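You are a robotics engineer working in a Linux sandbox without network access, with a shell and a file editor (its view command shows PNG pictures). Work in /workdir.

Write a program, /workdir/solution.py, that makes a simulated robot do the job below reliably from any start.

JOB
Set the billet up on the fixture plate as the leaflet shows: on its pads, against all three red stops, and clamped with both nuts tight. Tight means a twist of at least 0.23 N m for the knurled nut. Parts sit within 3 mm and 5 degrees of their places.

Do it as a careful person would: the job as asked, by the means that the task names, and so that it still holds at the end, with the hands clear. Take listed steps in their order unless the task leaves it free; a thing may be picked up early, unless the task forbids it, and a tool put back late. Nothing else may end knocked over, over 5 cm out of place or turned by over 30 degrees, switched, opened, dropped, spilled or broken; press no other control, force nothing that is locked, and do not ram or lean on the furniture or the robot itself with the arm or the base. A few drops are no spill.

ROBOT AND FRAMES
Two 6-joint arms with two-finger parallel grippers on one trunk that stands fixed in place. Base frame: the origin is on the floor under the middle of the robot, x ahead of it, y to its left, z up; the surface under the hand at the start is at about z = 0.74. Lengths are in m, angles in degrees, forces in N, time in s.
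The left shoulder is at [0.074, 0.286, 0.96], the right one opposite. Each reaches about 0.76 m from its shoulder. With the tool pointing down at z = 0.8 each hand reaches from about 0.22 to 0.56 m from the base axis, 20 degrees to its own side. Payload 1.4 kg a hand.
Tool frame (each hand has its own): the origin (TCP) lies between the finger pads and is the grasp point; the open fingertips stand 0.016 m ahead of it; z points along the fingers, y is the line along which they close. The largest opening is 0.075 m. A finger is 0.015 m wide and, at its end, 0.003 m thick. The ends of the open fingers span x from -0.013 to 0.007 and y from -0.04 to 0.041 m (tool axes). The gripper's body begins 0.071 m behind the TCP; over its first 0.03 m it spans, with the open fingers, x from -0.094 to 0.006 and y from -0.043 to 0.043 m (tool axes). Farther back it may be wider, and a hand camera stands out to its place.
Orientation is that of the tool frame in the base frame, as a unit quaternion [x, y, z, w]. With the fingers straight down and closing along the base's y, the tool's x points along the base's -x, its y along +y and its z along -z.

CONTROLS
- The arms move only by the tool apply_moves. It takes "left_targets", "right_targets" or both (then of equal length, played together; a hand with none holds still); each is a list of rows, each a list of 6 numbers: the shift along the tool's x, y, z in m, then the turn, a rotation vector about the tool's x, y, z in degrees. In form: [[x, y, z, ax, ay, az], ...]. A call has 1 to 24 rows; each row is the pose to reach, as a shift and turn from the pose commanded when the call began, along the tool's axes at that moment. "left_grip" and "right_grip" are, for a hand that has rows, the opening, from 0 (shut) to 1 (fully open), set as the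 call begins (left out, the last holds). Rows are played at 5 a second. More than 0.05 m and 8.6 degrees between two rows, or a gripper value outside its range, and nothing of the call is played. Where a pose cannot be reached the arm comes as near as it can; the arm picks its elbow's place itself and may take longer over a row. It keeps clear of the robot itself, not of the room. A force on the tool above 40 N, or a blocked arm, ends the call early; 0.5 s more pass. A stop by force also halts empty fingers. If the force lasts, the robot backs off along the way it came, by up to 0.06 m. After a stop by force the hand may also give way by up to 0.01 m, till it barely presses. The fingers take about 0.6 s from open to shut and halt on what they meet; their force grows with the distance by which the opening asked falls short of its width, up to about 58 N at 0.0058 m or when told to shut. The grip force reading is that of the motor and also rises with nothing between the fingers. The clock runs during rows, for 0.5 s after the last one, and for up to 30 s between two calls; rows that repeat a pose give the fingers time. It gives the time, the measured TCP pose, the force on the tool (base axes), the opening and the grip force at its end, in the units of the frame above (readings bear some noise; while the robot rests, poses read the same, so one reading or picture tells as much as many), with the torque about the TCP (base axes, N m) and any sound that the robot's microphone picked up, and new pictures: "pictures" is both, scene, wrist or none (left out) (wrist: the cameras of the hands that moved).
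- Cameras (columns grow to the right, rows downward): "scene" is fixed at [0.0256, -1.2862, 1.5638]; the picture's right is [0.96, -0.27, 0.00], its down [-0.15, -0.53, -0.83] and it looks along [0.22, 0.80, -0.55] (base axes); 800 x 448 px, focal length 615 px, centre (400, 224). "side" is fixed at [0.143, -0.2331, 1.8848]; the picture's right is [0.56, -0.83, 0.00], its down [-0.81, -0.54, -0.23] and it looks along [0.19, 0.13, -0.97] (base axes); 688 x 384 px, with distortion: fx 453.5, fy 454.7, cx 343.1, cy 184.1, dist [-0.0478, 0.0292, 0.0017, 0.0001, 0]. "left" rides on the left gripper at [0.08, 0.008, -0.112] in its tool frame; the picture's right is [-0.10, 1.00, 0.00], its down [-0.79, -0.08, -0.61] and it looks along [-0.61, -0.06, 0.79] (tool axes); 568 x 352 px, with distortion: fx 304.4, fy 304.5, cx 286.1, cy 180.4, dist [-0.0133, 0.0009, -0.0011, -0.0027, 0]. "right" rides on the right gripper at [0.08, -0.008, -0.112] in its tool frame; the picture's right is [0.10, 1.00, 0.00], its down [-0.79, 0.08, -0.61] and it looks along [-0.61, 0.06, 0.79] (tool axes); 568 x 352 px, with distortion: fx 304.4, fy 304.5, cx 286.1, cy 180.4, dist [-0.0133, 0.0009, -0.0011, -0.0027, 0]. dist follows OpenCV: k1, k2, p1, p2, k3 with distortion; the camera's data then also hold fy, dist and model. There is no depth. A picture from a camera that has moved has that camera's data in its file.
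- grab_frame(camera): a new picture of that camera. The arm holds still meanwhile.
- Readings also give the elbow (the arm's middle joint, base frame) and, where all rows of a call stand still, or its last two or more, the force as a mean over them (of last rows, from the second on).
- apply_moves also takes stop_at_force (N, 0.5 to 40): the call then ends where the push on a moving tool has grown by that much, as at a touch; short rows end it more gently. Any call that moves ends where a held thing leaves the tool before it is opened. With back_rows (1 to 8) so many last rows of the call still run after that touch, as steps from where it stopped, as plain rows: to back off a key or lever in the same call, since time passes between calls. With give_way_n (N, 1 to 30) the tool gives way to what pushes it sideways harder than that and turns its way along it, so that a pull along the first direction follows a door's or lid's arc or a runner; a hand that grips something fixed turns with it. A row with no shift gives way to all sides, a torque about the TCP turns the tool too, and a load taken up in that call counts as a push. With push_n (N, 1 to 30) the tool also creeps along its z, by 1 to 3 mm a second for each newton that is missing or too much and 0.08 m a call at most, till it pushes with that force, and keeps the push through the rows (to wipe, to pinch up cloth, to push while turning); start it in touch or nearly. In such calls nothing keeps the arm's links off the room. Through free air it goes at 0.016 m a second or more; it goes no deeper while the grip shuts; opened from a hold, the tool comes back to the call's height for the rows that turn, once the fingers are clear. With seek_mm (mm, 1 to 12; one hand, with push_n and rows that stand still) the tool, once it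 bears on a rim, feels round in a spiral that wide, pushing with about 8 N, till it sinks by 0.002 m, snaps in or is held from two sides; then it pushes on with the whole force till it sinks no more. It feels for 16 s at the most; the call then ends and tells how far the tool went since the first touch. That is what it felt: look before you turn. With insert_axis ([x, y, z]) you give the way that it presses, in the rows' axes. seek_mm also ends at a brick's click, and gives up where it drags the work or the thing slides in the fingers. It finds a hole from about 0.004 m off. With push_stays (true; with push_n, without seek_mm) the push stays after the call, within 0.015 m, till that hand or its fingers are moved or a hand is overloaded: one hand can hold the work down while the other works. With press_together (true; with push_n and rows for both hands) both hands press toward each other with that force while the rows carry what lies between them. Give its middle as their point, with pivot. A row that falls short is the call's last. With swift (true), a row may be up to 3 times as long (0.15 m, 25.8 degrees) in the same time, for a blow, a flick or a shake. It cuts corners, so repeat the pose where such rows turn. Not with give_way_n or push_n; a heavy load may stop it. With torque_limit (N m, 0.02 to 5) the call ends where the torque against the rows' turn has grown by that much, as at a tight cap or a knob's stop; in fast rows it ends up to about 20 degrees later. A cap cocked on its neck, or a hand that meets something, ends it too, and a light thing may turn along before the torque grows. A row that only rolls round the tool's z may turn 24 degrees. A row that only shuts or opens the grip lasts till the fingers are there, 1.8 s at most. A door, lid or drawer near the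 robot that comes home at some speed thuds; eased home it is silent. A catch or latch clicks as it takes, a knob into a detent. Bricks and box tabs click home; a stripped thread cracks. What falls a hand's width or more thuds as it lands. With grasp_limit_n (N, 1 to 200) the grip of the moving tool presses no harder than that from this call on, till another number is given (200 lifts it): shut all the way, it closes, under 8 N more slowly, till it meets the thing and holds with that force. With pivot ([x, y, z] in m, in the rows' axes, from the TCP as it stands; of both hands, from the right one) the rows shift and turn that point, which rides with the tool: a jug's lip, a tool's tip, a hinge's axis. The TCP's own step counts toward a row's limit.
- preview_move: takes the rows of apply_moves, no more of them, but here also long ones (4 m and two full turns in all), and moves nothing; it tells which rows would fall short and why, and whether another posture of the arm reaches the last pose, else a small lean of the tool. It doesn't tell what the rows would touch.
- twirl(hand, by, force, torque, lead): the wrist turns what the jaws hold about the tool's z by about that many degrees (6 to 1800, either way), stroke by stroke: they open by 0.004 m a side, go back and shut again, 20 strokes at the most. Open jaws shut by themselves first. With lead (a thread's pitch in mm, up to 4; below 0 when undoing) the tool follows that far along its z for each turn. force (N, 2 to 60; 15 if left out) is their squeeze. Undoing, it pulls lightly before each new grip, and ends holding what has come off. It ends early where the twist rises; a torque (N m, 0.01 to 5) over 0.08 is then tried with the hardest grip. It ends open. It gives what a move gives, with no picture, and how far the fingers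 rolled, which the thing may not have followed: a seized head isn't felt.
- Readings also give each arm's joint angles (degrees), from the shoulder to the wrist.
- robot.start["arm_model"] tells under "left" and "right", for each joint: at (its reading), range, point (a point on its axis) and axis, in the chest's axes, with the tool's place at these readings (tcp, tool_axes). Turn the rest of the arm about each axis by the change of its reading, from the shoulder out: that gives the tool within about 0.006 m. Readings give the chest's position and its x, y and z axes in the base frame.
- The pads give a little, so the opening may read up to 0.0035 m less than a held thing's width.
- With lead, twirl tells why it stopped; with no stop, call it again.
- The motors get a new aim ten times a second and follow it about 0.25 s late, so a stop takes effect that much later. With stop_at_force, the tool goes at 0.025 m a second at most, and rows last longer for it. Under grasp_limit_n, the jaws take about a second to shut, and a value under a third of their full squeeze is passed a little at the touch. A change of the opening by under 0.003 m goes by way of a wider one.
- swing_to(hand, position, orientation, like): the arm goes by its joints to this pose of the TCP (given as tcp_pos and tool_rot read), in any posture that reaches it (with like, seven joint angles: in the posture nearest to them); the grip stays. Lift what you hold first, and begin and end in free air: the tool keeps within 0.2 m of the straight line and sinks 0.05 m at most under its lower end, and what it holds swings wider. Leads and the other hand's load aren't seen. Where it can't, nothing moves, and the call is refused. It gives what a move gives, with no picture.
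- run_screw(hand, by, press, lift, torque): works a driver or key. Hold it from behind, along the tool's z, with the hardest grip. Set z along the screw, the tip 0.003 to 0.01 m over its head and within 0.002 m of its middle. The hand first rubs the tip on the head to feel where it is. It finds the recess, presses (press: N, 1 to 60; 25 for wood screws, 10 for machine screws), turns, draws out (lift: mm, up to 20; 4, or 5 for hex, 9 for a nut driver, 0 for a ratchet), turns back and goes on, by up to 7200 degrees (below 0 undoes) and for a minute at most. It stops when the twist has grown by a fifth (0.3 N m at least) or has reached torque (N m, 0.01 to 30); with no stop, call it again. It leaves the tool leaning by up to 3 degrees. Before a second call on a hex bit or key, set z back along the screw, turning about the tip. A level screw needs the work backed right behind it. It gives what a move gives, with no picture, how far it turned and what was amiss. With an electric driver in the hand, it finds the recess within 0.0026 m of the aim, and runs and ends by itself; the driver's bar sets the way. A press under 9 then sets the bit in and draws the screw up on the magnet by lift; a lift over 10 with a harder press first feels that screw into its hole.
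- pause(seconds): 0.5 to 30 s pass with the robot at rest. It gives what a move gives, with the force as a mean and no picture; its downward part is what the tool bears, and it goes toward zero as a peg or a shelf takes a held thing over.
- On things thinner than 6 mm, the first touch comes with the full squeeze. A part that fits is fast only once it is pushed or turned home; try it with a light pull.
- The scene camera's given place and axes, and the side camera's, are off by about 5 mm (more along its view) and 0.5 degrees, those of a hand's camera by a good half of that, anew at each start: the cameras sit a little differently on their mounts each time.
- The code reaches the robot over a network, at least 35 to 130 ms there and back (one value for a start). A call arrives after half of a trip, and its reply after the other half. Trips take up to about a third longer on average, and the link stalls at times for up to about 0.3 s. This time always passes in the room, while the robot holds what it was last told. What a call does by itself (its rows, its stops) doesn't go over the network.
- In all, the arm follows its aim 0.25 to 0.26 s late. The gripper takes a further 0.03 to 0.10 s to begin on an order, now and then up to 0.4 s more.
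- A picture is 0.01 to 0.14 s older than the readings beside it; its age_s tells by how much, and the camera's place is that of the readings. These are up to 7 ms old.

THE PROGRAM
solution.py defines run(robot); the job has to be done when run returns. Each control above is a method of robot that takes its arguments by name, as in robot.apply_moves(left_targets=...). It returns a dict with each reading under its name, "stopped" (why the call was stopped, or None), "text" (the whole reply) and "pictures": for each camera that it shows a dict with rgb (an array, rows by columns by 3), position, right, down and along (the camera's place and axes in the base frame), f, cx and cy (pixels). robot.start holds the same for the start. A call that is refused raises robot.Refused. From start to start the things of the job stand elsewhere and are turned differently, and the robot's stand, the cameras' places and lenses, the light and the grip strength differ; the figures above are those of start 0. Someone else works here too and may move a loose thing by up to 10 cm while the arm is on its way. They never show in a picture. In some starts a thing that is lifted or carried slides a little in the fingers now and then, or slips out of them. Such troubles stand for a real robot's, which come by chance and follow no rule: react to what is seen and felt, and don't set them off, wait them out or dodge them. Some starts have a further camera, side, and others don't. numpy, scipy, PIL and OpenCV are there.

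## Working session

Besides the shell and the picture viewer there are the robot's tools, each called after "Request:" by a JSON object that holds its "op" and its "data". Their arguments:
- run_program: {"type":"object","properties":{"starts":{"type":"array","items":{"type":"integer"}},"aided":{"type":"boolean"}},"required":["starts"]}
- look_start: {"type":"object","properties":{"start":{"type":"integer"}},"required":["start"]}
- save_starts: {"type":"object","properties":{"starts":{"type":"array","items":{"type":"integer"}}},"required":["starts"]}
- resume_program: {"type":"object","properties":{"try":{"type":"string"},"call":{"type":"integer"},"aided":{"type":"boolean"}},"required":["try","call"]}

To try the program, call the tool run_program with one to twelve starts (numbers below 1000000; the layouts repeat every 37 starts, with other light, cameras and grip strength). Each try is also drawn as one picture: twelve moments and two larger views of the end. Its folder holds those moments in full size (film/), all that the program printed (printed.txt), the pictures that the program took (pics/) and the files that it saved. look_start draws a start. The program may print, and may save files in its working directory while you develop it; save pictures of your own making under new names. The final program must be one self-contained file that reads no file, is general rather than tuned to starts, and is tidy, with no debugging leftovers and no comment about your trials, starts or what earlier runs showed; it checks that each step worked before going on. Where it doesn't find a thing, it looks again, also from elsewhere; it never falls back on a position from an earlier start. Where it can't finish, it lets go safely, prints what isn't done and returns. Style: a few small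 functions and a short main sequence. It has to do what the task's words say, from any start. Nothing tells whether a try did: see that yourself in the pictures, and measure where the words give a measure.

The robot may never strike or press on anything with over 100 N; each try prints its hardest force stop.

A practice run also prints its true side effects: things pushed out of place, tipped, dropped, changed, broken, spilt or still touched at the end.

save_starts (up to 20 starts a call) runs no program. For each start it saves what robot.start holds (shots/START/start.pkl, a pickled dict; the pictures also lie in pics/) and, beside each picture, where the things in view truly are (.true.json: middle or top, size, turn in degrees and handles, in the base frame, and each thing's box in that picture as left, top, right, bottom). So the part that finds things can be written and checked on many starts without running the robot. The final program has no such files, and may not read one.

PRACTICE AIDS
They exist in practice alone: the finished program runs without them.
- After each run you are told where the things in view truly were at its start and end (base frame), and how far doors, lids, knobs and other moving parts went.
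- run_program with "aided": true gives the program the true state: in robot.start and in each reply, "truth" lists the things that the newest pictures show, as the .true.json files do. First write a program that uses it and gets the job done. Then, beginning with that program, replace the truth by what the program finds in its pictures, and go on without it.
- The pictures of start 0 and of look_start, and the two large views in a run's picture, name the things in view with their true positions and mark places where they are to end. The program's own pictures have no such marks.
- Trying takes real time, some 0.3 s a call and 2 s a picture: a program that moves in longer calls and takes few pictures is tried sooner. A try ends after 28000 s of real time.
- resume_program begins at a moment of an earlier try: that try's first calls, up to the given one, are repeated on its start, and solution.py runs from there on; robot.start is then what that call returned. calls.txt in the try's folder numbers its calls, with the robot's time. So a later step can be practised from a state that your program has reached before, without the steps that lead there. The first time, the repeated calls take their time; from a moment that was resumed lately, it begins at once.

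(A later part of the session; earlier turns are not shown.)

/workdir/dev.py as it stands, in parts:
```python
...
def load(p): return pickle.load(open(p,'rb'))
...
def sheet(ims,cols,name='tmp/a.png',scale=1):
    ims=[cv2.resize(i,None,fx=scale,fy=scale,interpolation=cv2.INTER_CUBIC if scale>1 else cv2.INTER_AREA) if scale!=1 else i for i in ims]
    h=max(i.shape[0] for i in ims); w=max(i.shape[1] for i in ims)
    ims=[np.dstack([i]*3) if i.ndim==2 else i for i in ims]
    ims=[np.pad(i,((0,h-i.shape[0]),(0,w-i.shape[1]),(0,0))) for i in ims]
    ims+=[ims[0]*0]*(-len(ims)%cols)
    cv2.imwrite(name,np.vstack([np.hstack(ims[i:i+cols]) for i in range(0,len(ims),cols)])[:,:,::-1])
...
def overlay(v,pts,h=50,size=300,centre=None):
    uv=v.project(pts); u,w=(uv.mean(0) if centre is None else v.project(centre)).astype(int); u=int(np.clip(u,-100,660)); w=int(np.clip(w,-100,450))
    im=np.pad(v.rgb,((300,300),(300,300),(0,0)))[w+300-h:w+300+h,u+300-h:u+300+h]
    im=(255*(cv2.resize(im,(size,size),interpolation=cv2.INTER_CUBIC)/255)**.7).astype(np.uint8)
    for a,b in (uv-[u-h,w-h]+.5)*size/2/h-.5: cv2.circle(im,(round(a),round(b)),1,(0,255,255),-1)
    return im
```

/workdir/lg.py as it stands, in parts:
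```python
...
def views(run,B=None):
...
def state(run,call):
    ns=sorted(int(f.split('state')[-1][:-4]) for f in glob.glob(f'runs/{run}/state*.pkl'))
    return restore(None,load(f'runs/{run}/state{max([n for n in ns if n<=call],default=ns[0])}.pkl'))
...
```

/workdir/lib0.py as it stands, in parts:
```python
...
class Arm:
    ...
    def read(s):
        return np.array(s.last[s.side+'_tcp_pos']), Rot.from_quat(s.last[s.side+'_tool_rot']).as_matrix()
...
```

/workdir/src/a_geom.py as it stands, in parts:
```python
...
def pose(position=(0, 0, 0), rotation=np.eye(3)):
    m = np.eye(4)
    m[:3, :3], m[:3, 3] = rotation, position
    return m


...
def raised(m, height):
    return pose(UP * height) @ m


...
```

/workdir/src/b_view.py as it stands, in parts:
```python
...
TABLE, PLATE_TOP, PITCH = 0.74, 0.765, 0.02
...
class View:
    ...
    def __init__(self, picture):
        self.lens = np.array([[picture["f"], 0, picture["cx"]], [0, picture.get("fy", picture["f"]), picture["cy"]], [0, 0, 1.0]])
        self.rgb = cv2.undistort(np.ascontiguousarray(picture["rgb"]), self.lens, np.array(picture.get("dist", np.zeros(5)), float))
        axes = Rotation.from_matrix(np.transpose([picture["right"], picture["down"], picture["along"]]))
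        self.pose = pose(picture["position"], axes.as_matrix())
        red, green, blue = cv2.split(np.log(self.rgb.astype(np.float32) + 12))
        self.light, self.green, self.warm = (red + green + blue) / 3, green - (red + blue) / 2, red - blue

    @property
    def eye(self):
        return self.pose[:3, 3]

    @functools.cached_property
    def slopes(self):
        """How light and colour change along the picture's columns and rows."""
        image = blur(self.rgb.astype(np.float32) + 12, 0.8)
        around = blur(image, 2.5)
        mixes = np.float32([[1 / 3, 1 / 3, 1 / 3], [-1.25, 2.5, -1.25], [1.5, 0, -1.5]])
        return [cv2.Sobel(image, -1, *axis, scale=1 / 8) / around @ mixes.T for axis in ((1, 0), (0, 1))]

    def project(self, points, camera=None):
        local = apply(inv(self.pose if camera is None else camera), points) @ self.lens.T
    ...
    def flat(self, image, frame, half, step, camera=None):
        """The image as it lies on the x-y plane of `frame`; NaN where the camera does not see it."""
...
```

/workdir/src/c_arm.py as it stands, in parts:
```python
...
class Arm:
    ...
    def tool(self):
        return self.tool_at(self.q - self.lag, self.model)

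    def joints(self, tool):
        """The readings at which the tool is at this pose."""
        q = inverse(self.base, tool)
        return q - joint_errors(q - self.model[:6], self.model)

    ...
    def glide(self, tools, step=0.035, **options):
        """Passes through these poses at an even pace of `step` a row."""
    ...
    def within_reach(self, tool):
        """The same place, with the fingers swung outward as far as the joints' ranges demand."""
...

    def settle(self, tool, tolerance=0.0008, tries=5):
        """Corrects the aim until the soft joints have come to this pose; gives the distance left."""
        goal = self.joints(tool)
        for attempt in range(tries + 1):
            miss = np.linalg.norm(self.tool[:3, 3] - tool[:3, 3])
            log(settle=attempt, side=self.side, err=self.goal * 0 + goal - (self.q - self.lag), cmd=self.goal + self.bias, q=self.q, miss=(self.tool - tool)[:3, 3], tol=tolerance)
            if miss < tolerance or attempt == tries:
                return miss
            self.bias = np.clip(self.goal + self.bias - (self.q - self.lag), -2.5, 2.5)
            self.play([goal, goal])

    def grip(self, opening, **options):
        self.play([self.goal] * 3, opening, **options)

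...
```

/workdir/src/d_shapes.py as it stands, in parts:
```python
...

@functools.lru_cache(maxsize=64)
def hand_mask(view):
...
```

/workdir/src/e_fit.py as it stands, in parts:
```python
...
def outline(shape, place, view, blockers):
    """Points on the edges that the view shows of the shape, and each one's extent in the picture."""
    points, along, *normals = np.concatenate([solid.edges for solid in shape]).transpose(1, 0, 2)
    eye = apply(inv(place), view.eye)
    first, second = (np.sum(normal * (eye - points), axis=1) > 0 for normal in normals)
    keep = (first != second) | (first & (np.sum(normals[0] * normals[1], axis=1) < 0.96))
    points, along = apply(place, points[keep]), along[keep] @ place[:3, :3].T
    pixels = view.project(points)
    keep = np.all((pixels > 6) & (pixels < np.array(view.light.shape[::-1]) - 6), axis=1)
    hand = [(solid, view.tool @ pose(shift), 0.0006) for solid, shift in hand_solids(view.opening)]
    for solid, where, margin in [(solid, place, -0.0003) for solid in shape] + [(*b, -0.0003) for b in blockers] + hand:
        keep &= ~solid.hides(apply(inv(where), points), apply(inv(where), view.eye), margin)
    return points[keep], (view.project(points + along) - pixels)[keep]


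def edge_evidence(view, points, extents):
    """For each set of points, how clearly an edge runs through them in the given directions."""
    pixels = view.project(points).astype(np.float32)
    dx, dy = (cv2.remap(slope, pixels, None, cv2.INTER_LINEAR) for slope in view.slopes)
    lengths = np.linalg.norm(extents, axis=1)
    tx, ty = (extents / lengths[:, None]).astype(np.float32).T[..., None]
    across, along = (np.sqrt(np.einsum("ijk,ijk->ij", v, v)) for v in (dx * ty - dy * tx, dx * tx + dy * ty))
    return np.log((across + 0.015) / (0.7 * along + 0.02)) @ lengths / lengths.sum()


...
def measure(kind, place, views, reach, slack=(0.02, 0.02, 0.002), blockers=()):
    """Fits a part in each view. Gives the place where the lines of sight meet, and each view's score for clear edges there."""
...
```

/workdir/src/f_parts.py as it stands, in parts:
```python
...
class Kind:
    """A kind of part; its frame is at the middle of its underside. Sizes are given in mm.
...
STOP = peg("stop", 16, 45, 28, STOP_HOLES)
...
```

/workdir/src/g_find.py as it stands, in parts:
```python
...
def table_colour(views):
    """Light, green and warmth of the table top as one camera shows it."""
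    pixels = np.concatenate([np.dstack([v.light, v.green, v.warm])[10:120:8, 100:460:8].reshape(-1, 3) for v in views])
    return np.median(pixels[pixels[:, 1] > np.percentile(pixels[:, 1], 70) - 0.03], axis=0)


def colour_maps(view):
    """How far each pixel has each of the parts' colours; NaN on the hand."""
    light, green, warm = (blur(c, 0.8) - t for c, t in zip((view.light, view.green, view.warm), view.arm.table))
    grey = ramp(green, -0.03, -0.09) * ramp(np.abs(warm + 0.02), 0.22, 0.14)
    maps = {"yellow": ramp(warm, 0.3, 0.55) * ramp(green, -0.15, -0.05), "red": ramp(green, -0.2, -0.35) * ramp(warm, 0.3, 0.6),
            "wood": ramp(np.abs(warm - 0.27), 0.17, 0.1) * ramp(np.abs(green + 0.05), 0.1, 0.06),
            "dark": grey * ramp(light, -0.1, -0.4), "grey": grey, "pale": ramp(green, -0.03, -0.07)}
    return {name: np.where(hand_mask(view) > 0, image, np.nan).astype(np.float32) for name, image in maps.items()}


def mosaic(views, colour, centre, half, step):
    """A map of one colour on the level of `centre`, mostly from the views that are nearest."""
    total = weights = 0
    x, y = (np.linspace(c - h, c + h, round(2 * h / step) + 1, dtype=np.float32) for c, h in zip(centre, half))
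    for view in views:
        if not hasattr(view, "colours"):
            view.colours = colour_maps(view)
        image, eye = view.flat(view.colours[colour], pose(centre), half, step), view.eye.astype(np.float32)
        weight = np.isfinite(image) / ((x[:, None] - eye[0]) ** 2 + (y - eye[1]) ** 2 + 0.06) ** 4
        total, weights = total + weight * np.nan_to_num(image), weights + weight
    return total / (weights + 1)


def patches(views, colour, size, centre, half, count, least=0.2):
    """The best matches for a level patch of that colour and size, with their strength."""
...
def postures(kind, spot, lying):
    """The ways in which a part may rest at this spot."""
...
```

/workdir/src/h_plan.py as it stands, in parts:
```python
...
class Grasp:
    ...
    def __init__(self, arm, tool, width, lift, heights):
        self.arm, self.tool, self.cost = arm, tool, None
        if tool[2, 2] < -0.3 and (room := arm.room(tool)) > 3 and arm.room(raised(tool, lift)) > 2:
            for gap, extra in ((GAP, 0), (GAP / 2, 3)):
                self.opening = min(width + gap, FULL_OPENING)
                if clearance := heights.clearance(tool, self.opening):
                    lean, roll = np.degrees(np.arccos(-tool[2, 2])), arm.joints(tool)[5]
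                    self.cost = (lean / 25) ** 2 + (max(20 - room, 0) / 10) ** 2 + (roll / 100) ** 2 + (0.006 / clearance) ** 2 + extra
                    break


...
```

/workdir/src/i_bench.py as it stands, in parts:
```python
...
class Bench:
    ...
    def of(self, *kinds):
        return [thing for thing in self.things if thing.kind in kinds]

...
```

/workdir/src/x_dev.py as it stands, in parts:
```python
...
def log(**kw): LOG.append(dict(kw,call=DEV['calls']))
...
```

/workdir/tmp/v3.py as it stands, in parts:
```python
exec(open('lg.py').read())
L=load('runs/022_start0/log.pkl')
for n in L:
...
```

```bash
cd /workdir; cat > tmp/v4.py <<'E'
import pickle,numpy as np,itertools
np.set_printoptions(precision=2,suppress=True,linewidth=220)
for st in (0,4):
    R=pickle.load(open(f'runs/023_start{st}/R.pkl','rb'))
    for name in dict.fromkeys(r[2] for r in R):
        sd=[];sj=[];mj=[];mm=[]
        for side,pi in itertools.product(('right','left'),range(3)):
            rs=[r for r in R if r[:3]==(side,pi,name)]
            e=np.array([r[5] for r in rs]); j=np.array([(r[4]-r[3])*r[6] for r in rs])
            sd.append(e.std(0)); sj.append(j.std(0)); mj.append(j.mean(0)); mm.append(e.mean(0))
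        print(st,name.ljust(10),'xyz sd',np.mean(sd,0),'rms mean',np.sqrt(np.mean(np.square(mm),0)),'joint sd',np.mean(sj,0),'mean',np.mean(mj,0),'sd of mean',np.std(mj,0))
E
python - < tmp/v4.py
```

```text
0 plain      xyz sd [0.58 0.6  0.77] rms mean [0.67 0.69 1.52] joint sd [0.08 0.15 0.19 0.18 0.11 0.15] mean [ 0.02 -0.01 -0.1  -0.05  0.04  0.01] sd of mean [0.11 0.17 0.24 0.11 0.12 0.13]
0 vert3      xyz sd [0.42 0.49 0.79] rms mean [0.74 0.35 2.5 ] joint sd [0.07 0.12 0.2  0.19 0.13 0.1 ] mean [ 0.    0.18  0.24  0.18  0.1  -0.03] sd of mean [0.05 0.12 0.16 0.15 0.04 0.11]
0 vert6      xyz sd [0.4  0.56 0.79] rms mean [0.65 0.26 2.24] joint sd [0.08 0.12 0.17 0.17 0.08 0.09] mean [ 0.01  0.21  0.17  0.15  0.08 -0.06] sd of mean [0.04 0.1  0.14 0.11 0.05 0.1 ]
0 joint      xyz sd [0.51 0.48 0.77] rms mean [0.78 1.   3.11] joint sd [0.07 0.13 0.22 0.19 0.1  0.11] mean [0.21 0.36 0.07 0.02 0.32 0.24] sd of mean [0.03 0.09 0.14 0.13 0.05 0.08]
0 joint1     xyz sd [0.63 0.58 1.09] rms mean [1.16 1.46 3.68] joint sd [0.09 0.17 0.25 0.23 0.12 0.12] mean [0.26 0.37 0.16 0.03 0.21 0.16] sd of mean [0.04 0.07 0.14 0.1  0.06 0.11]
0 jointslow  xyz sd [0.42 0.41 0.65] rms mean [0.69 0.71 2.6 ] joint sd [0.07 0.11 0.19 0.17 0.12 0.11] mean [ 0.19  0.36 -0.05 -0.1   0.32  0.21] sd of mean [0.04 0.07 0.11 0.12 0.05 0.1 ]
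0 dither     xyz sd [0.57 0.44 1.02] rms mean [0.32 0.23 1.06] joint sd [0.07 0.13 0.19 0.14 0.12 0.11] mean [ 0.04 -0.09 -0.06 -0.12  0.1   0.01] sd of mean [0.05 0.1  0.14 0.11 0.06 0.06]
4 plain      xyz sd [0.72 0.59 0.75] rms mean [0.31 0.94 0.99] joint sd [0.1  0.14 0.17 0.19 0.12 0.12] mean [ 0.06  0.09  0.    0.09  0.02 -0.02] sd of mean [0.11 0.09 0.16 0.1  0.08 0.08]
4 vert3      xyz sd [0.49 0.47 0.89] rms mean [0.83 0.38 2.52] joint sd [0.07 0.13 0.19 0.17 0.1  0.11] mean [ 0.04  0.16  0.28  0.24  0.06 -0.03] sd of mean [0.02 0.04 0.16 0.11 0.04 0.04]
4 vert6      xyz sd [0.41 0.53 0.69] rms mean [0.45 0.22 2.37] joint sd [0.07 0.1  0.18 0.16 0.13 0.12] mean [ 0.04  0.2   0.22  0.27  0.05 -0.05] sd of mean [0.03 0.09 0.14 0.12 0.05 0.04]
4 joint      xyz sd [0.42 0.45 0.63] rms mean [0.88 1.25 2.7 ] joint sd [0.08 0.13 0.23 0.21 0.12 0.11] mean [0.25 0.29 0.11 0.05 0.27 0.18] sd of mean [0.03 0.11 0.17 0.11 0.09 0.05]
4 joint1     xyz sd [0.65 0.66 0.98] rms mean [1.03 2.08 3.32] joint sd [0.1  0.14 0.28 0.22 0.13 0.14] mean [0.3  0.34 0.18 0.09 0.2  0.23] sd of mean [0.06 0.11 0.1  0.08 0.06 0.07]
4 jointslow  xyz sd [0.43 0.48 0.79] rms mean [0.66 1.19 2.5 ] joint sd [0.09 0.15 0.2  0.15 0.16 0.17] mean [0.24 0.29 0.04 0.03 0.3  0.19] sd of mean [0.03 0.06 0.09 0.07 0.07 0.03]
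4 dither     xyz sd [0.57 0.4  0.97] rms mean [0.44 0.31 0.74] joint sd [0.05 0.13 0.2  0.15 0.11 0.09] mean [ 0.05 -0.08 -0.01 -0.03  0.01 -0.02] sd of mean [0.04 0.11 0.13 0.07 0.04 0.04]
```

```bash
cd /workdir && cp -r src tmp/src_v1
python - <<'E'
import re
def sub(f,a,b,n=1):
    s=open(f).read(); assert s.count(a)>=1,(f,a); open(f,'w').write(s.replace(a,b) if n==0 else s.replace(a,b,n))
f='src/b_view.py'
sub(f,'''        red, green, blue = cv2.split(np.log(self.rgb.astype(np.float32) + 12))
        self.light, self.green, self.warm = (red + green + blue) / 3, green - (red + blue) / 2, red - blue
''','')
sub(f,'''    @functools.cached_property
    def slopes(self):''','''    @functools.lru_cache(maxsize=2)
    def tones(self):
        """How light, how green and how warm each pixel is."""
        red, green, blue = cv2.split(np.log(self.rgb.astype(np.float32) + 12))
        return (red + green + blue) / 3, green - (red + blue) / 2, red - blue

    @functools.lru_cache(maxsize=12)
    def slopes(self):''')
sub(f,'view.warm','view.tones()[2]',0)
f='src/d_shapes.py'
sub(f,'view.light.shape','view.rgb.shape[:2]')
sub(f,'maxsize=64','maxsize=48')
f='src/e_fit.py'
sub(f,'view.light.shape[::-1]','view.rgb.shape[1::-1]')
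sub(f,'view.slopes)','view.slopes())')
f='src/g_find.py'
sub(f,'np.dstack([v.light, v.green, v.warm])','np.dstack(v.tones())')
sub(f,'zip((view.light, view.green, view.warm), view.arm.table)','zip(view.tones(), view.arm.table)')
sub(f,'def colour_maps(view):','@functools.lru_cache(maxsize=48)\ndef colour_maps(view):')
sub(f,'np.nan).astype(np.float32) for name','np.nan).astype(np.float16) for name')
sub(f,'''        if not hasattr(view, "colours"):
            view.colours = colour_maps(view)
        image, eye = view.flat(view.colours[colour], pose(centre), half, step), view.eye.astype(np.float32)''','''        image, eye = view.flat(np.float32(colour_maps(view)[colour]), pose(centre), half, step), np.float32(view.eye)''')
f='src/c_arm.py'
s=open(f).read()
a=s.index('    def settle('); b=s.index('    def grip(')
s=s[:a]+'''    def settle(self, tool, tolerance=0.0008, tries=6):
        """Lowers the tool to a pose, anew and with a better aim until the soft joints have come there."""
        for attempt in range(tries):
            if attempt:
                self.bias = np.clip(self.bias + 0.7 * (self.joints(tool) - self.q + self.lag), -2, 2)
            self.glide([self.within_reach(raised(tool, 0.009)), tool], 0.0025)
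            log(settle=attempt, side=self.side, bias=self.bias, miss=(self.tool - tool)[:3, 3], tol=tolerance)
            if np.linalg.norm((self.tool - tool)[:3, 3] * [1, 1, 0.6]) < tolerance:
                return

'''+s[b:]
open(f,'w').write(s)
sub('src/h_plan.py','np.degrees(np.arccos(-tool[2, 2]))','np.degrees(np.arccos(min(-tool[2, 2], 1)))')
E
grep -n "t=\|t:" runs/022_start4/calls.txt | tail -2 | cut -c1-200; tail -3 runs/022_start4/calls.txt | cut -c1-200; grep -v "checkpoint\|plugs\|refine" runs/022_start20/notes.txt | sed -n 68,175p | cut -c1-150
```

```text
1089 2279.5 s apply_moves
1090 2283.7 s apply_moves
1091 2284.7 s apply_moves
417 check [ 0.   0.8 -0.   0.   0.   0. ]
417 plan heel pillar left (30, 0, 0) 1.6 3.7 direct
422 approach [(1.16, array([ 0.4,  0.7, -0.7])), (0.06, array([  6.1,  11.5, -18.5]))]
433 gripped 0.0192 [-0.3 -0.7 -0.6]
440 line up [-0.2  0.5 -0.4] [0.91] [ 1.1 -0.1  0.5]
446 insert 0 0 0.8 [-0.2 -1.4  0. ] [-0. -1. -0.]
449 check [ 0.4 -0.2  0.   0.   0.   0. ]
449 plan strap right (5, 180, -3) 0.7 1.3 direct
457 approach [(1.05, array([-1. ,  0.5,  0.2]))]
465 gripped 0.0257 [-0.2 -0.3 -0.4]
470 line up [0.9 1.4 1.2] [1.46] [-0.5 -0.2 -0.3]
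476 insert 0 0 0.8 [-0.3 -0.3  0.5] [3. 5. 1.]
483 check [-0.6 -0.5 -0.   0.   0.   0.7]
483 plan strap right (-5, 0, -3) 1.0 1.7 direct
489 approach [(0.21, array([0.4, 1.3, 0.1]))]
494 gripped 0.0257 [-0.4 -0.1  0.6]
501 line up [-0.8  0.1  0.4] [1.44] [-0.3  0.2 -0.2]
505 insert 0 0 0.4 [1.3 0.6 1.9] [ 3.  3. -2.]
513 check [-0.8  0.1  0.   0.   0.  -0.1]
513 plan washer right (5, 0, 0) 0.2 0.6 direct
518 approach [(1.23, array([ 3.7,  1.9, -0.6]))]
527 gripped 0.0227 [ 0.9 -0.3  1.3]
534 line up [-0.7  0.5 -0.5] [1.42] [1.1 0.1 0.7]
538 insert 0 0 0.6 [-0.  -0.3  1.4] [-0.  0.  0.]
544 check [-0.1  0.3  0.   0.   0.   0. ]
544 plan washer right (5, 0, 0) 0.2 0.6 direct
549 approach [(1.22, array([5.1, 1.8, 0.2]))]
559 gripped 0.023 [-4.2 -0.7 -4.5]
565 line up [-0.2  1.9  0.9] [1.38] [2.8 0.1 1.9]
568 insert 0 0 0.4 [-2.1 -0.6  3.9] [2. 2. 3.]
574 check [ 0.3 -0.1  0.   0.   0.   0. ]
574 plan nut right (0, 0, 0) 0.1 0.3 direct
580 approach [(1.74, array([ 1.5,  0.6, -1.4]))]
590 gripped 0.029 [0.1 0.2 0.1]
596 line up [-0.8  0.9 -0.8] [1.57] [-0.3 -0.  -0.2]
598 insert 0 0 0.4 [1.4 0.5 5.4] [ 3. -0.  6.]
599 CALL right joints allow a turn about the tool's z of: [180.0, -50.0] | stopped in row 13 (right hand): the held thing left the tool; the commanded
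602 thread 175 15.0 [ 0.  1. -2.]
605 TROUBLE the nut slipped out of the fingers
619 search 3 [(1.67, array([ 0.47 , -0.369,  0.75 ]), 1.0), (0.42, array([ 0.451, -0.244,  0.75 ]), 1.0)]
633 search 7 [(1.43, array([ 0.47 , -0.369,  0.75 ]), 1.0), (0.42, array([ 0.451, -0.244,  0.75 ]), 1.0)]
695 search all [(1.7, array([ 0.471, -0.368,  0.75 ]), 1.0), (0.42, array([ 0.451, -0.244,  0.75 ]), 1.0)]
695 plan nut right (5, 0, 0) 0.2 0.4 direct
701 approach [(1.85, array([ 0.6,  1.1, -1.5]))]
710 gripped 0.0283 [-0.7  0.4 -1.4]
716 line up [-1.8  4.7 -0.9] [1.8] [-0.6  0.4 -0.4]
722 insert 0 0 21.7 [ 10.4 -19.6  19.7] [ 4. -7. 22.]
726 thread 175 1.7 [ 2. -7.  4.]
732 check [ 1.2 -1.   6.   0.   0.   0. ]
736 tighten right 0 175
743 tight 0 0
744 check [-0.7  2.4  0.   0.   0.   0. ]
744 plan nut right (5, 0, 0) 0.8 1.2 direct
751 approach []
751 TROUBLE the nut is no longer where it was
764 search 3 [(0.58, array([ 0.435, -0.191,  0.775]), 1.0)]
764 plan nut right (-10, 0, 0) 0.6 1.6 direct
770 approach [(0.57, array([ 3.5, -2.6, -0.1]))]
770 TROUBLE the nut is no longer where it was
782 search 3 [(0.63, array([ 0.437, -0.192,  0.775]), 1.0)]
782 plan nut right (-10, 0, 0) 0.8 1.8 direct
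791 approach [(0.49, array([ 2. , -2.5,  0.1]))]
791 TROUBLE the nut is no longer where it was
803 search 3 [(0.72, array([ 0.436, -0.19 ,  0.775]), -1.0)]
803 plan nut right (140, 0, 0) 5.5 19.6 [[0.29, 0.28, 0.75], [0.0, 1.0, 0.0]]
811 approach [(0.57, array([-3.1,  3.4, -0.3]))]
822 gripped 0.029 [-0.   0.  -0.7]
836 check [-0.2 -1.1  7.  -2.3  0.   0. ]
836 plan nut left (60, 0, 0) 2.4 8.3 direct
844 approach [(2.07, array([ 2.2,  4.6, -3.7]))]
844 plan nut left (0, 0, 0) 1.9 2.3 direct
849 approach [(2.18, array([ 0.4,  0.2, -1. ]))]
856 gripped 0.028 [0.  0.5 0.1]
862 line up [-0.1 -0.1 -0.9] [1.52] [-1.3  0.1 -0.8]
868 insert 0 0 0.8 [-1.  -0.3  7. ] [ 6. -5.  4.]
870 CALL left joints allow a turn about the tool's z of: [160.0, -80.0] | stopped in row 15 (left hand): the held thing left the tool; the commanded p
871 thread 155 14.0 [ 6. -2. -0.]
874 TROUBLE the nut slipped out of the fingers
889 search 3 []
902 search 7 []
964 search all []
1026 search all []
1026 TROUBLE no way was found to carry the nut
1088 search all []
1150 search all []
1150 TROUBLE no way was found to carry the nut
1212 search all []
1274 search all []
1274 TROUBLE no way was found to carry the nut
1336 search all []
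1398 search all []
1398 TROUBLE no way was found to carry the nut
1460 search all []
1522 search all []
1522 TROUBLE no way was found to carry the nut
1584 search all []
1646 search all []
1646 TROUBLE no way was found to carry the nut
1708 search all []
1708 END Traceback (most recent call last):
  File "solution.py", line 1366, in run
    for kind in STEPS: set_all(bench,kind)
                       ~~~~~~~^^^^^^^^^^^^
  File "solution.py", line 1256, in set_all
    raise Trouble(f"a {kind.name} is not in its place")
<run_path>.Trouble: a nut is not in its place
```

```bash
cd /workdir && cat > tmp/v5.py <<'E'
exec(open('lg.py').read())
B=state('022_start0',405); V,N=views('022_start0',B)
for t in B.of(STOP): print(t.centre,t.seated,t.place[:3,2])
B.things=[t for t in B.things if not(t.kind is STOP and t.seated)]
ims=[]
for cs in ((409,412),(414,417),(420,422)):
    vs=[V[c] for c in cs]
    for strength,patch in patches(vs,'red',(.032,.016),np.r_[.425,-.187,.768],(.03,.03),1):
        for place in postures(STOP,pose([*patch[:2,3],PLATE_TOP],patch[:3,:3]),True):
            p,s=measure(STOP,place,vs,.007)
            sp=Kind('x',[STOP.shape[0]])
            ev=[]
            for v in vs:
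                pts,ext=outline(sp.shape,p,v,[(STOP.shape[1],p)]); ev.append(edge_evidence(v,pts[None],ext)[0])
            print(cs,strength,place[:3,2],s,(p-place)[:3,3]*1000,np.array(ev))
            for v in vs: ims.append(overlay(v,outline(STOP.shape,p,v,[])[0],60,300))
sheet(ims,4)
E
python - < tmp/v5.py
```

```text
[ 0.41 -0.19  0.77] True [0. 0. 1.]
[ 0.46 -0.01  0.75] False [ 0.31 -0.95  0.  ]
[ 0.42 -0.19  0.77] False [0.98 0.21 0.  ]
(409, 412) 0.899339 [0.95 0.31 0.  ] [1.69 1.49] [-3.3   1.53 -0.43] [1.3  0.85]Traceback (most recent call last):
  File "<stdin>", line 14, in <module>
  File "<string>", line 23, in edge_evidence
  File "<string>", line 23, in <genexpr>
cv2.error: OpenCV(4.12.0) /io/opencv/modules/imgproc/src/imgwarp.cpp:1703: error: (-215:Assertion failed) !_map1.empty() in function 'remap'
```

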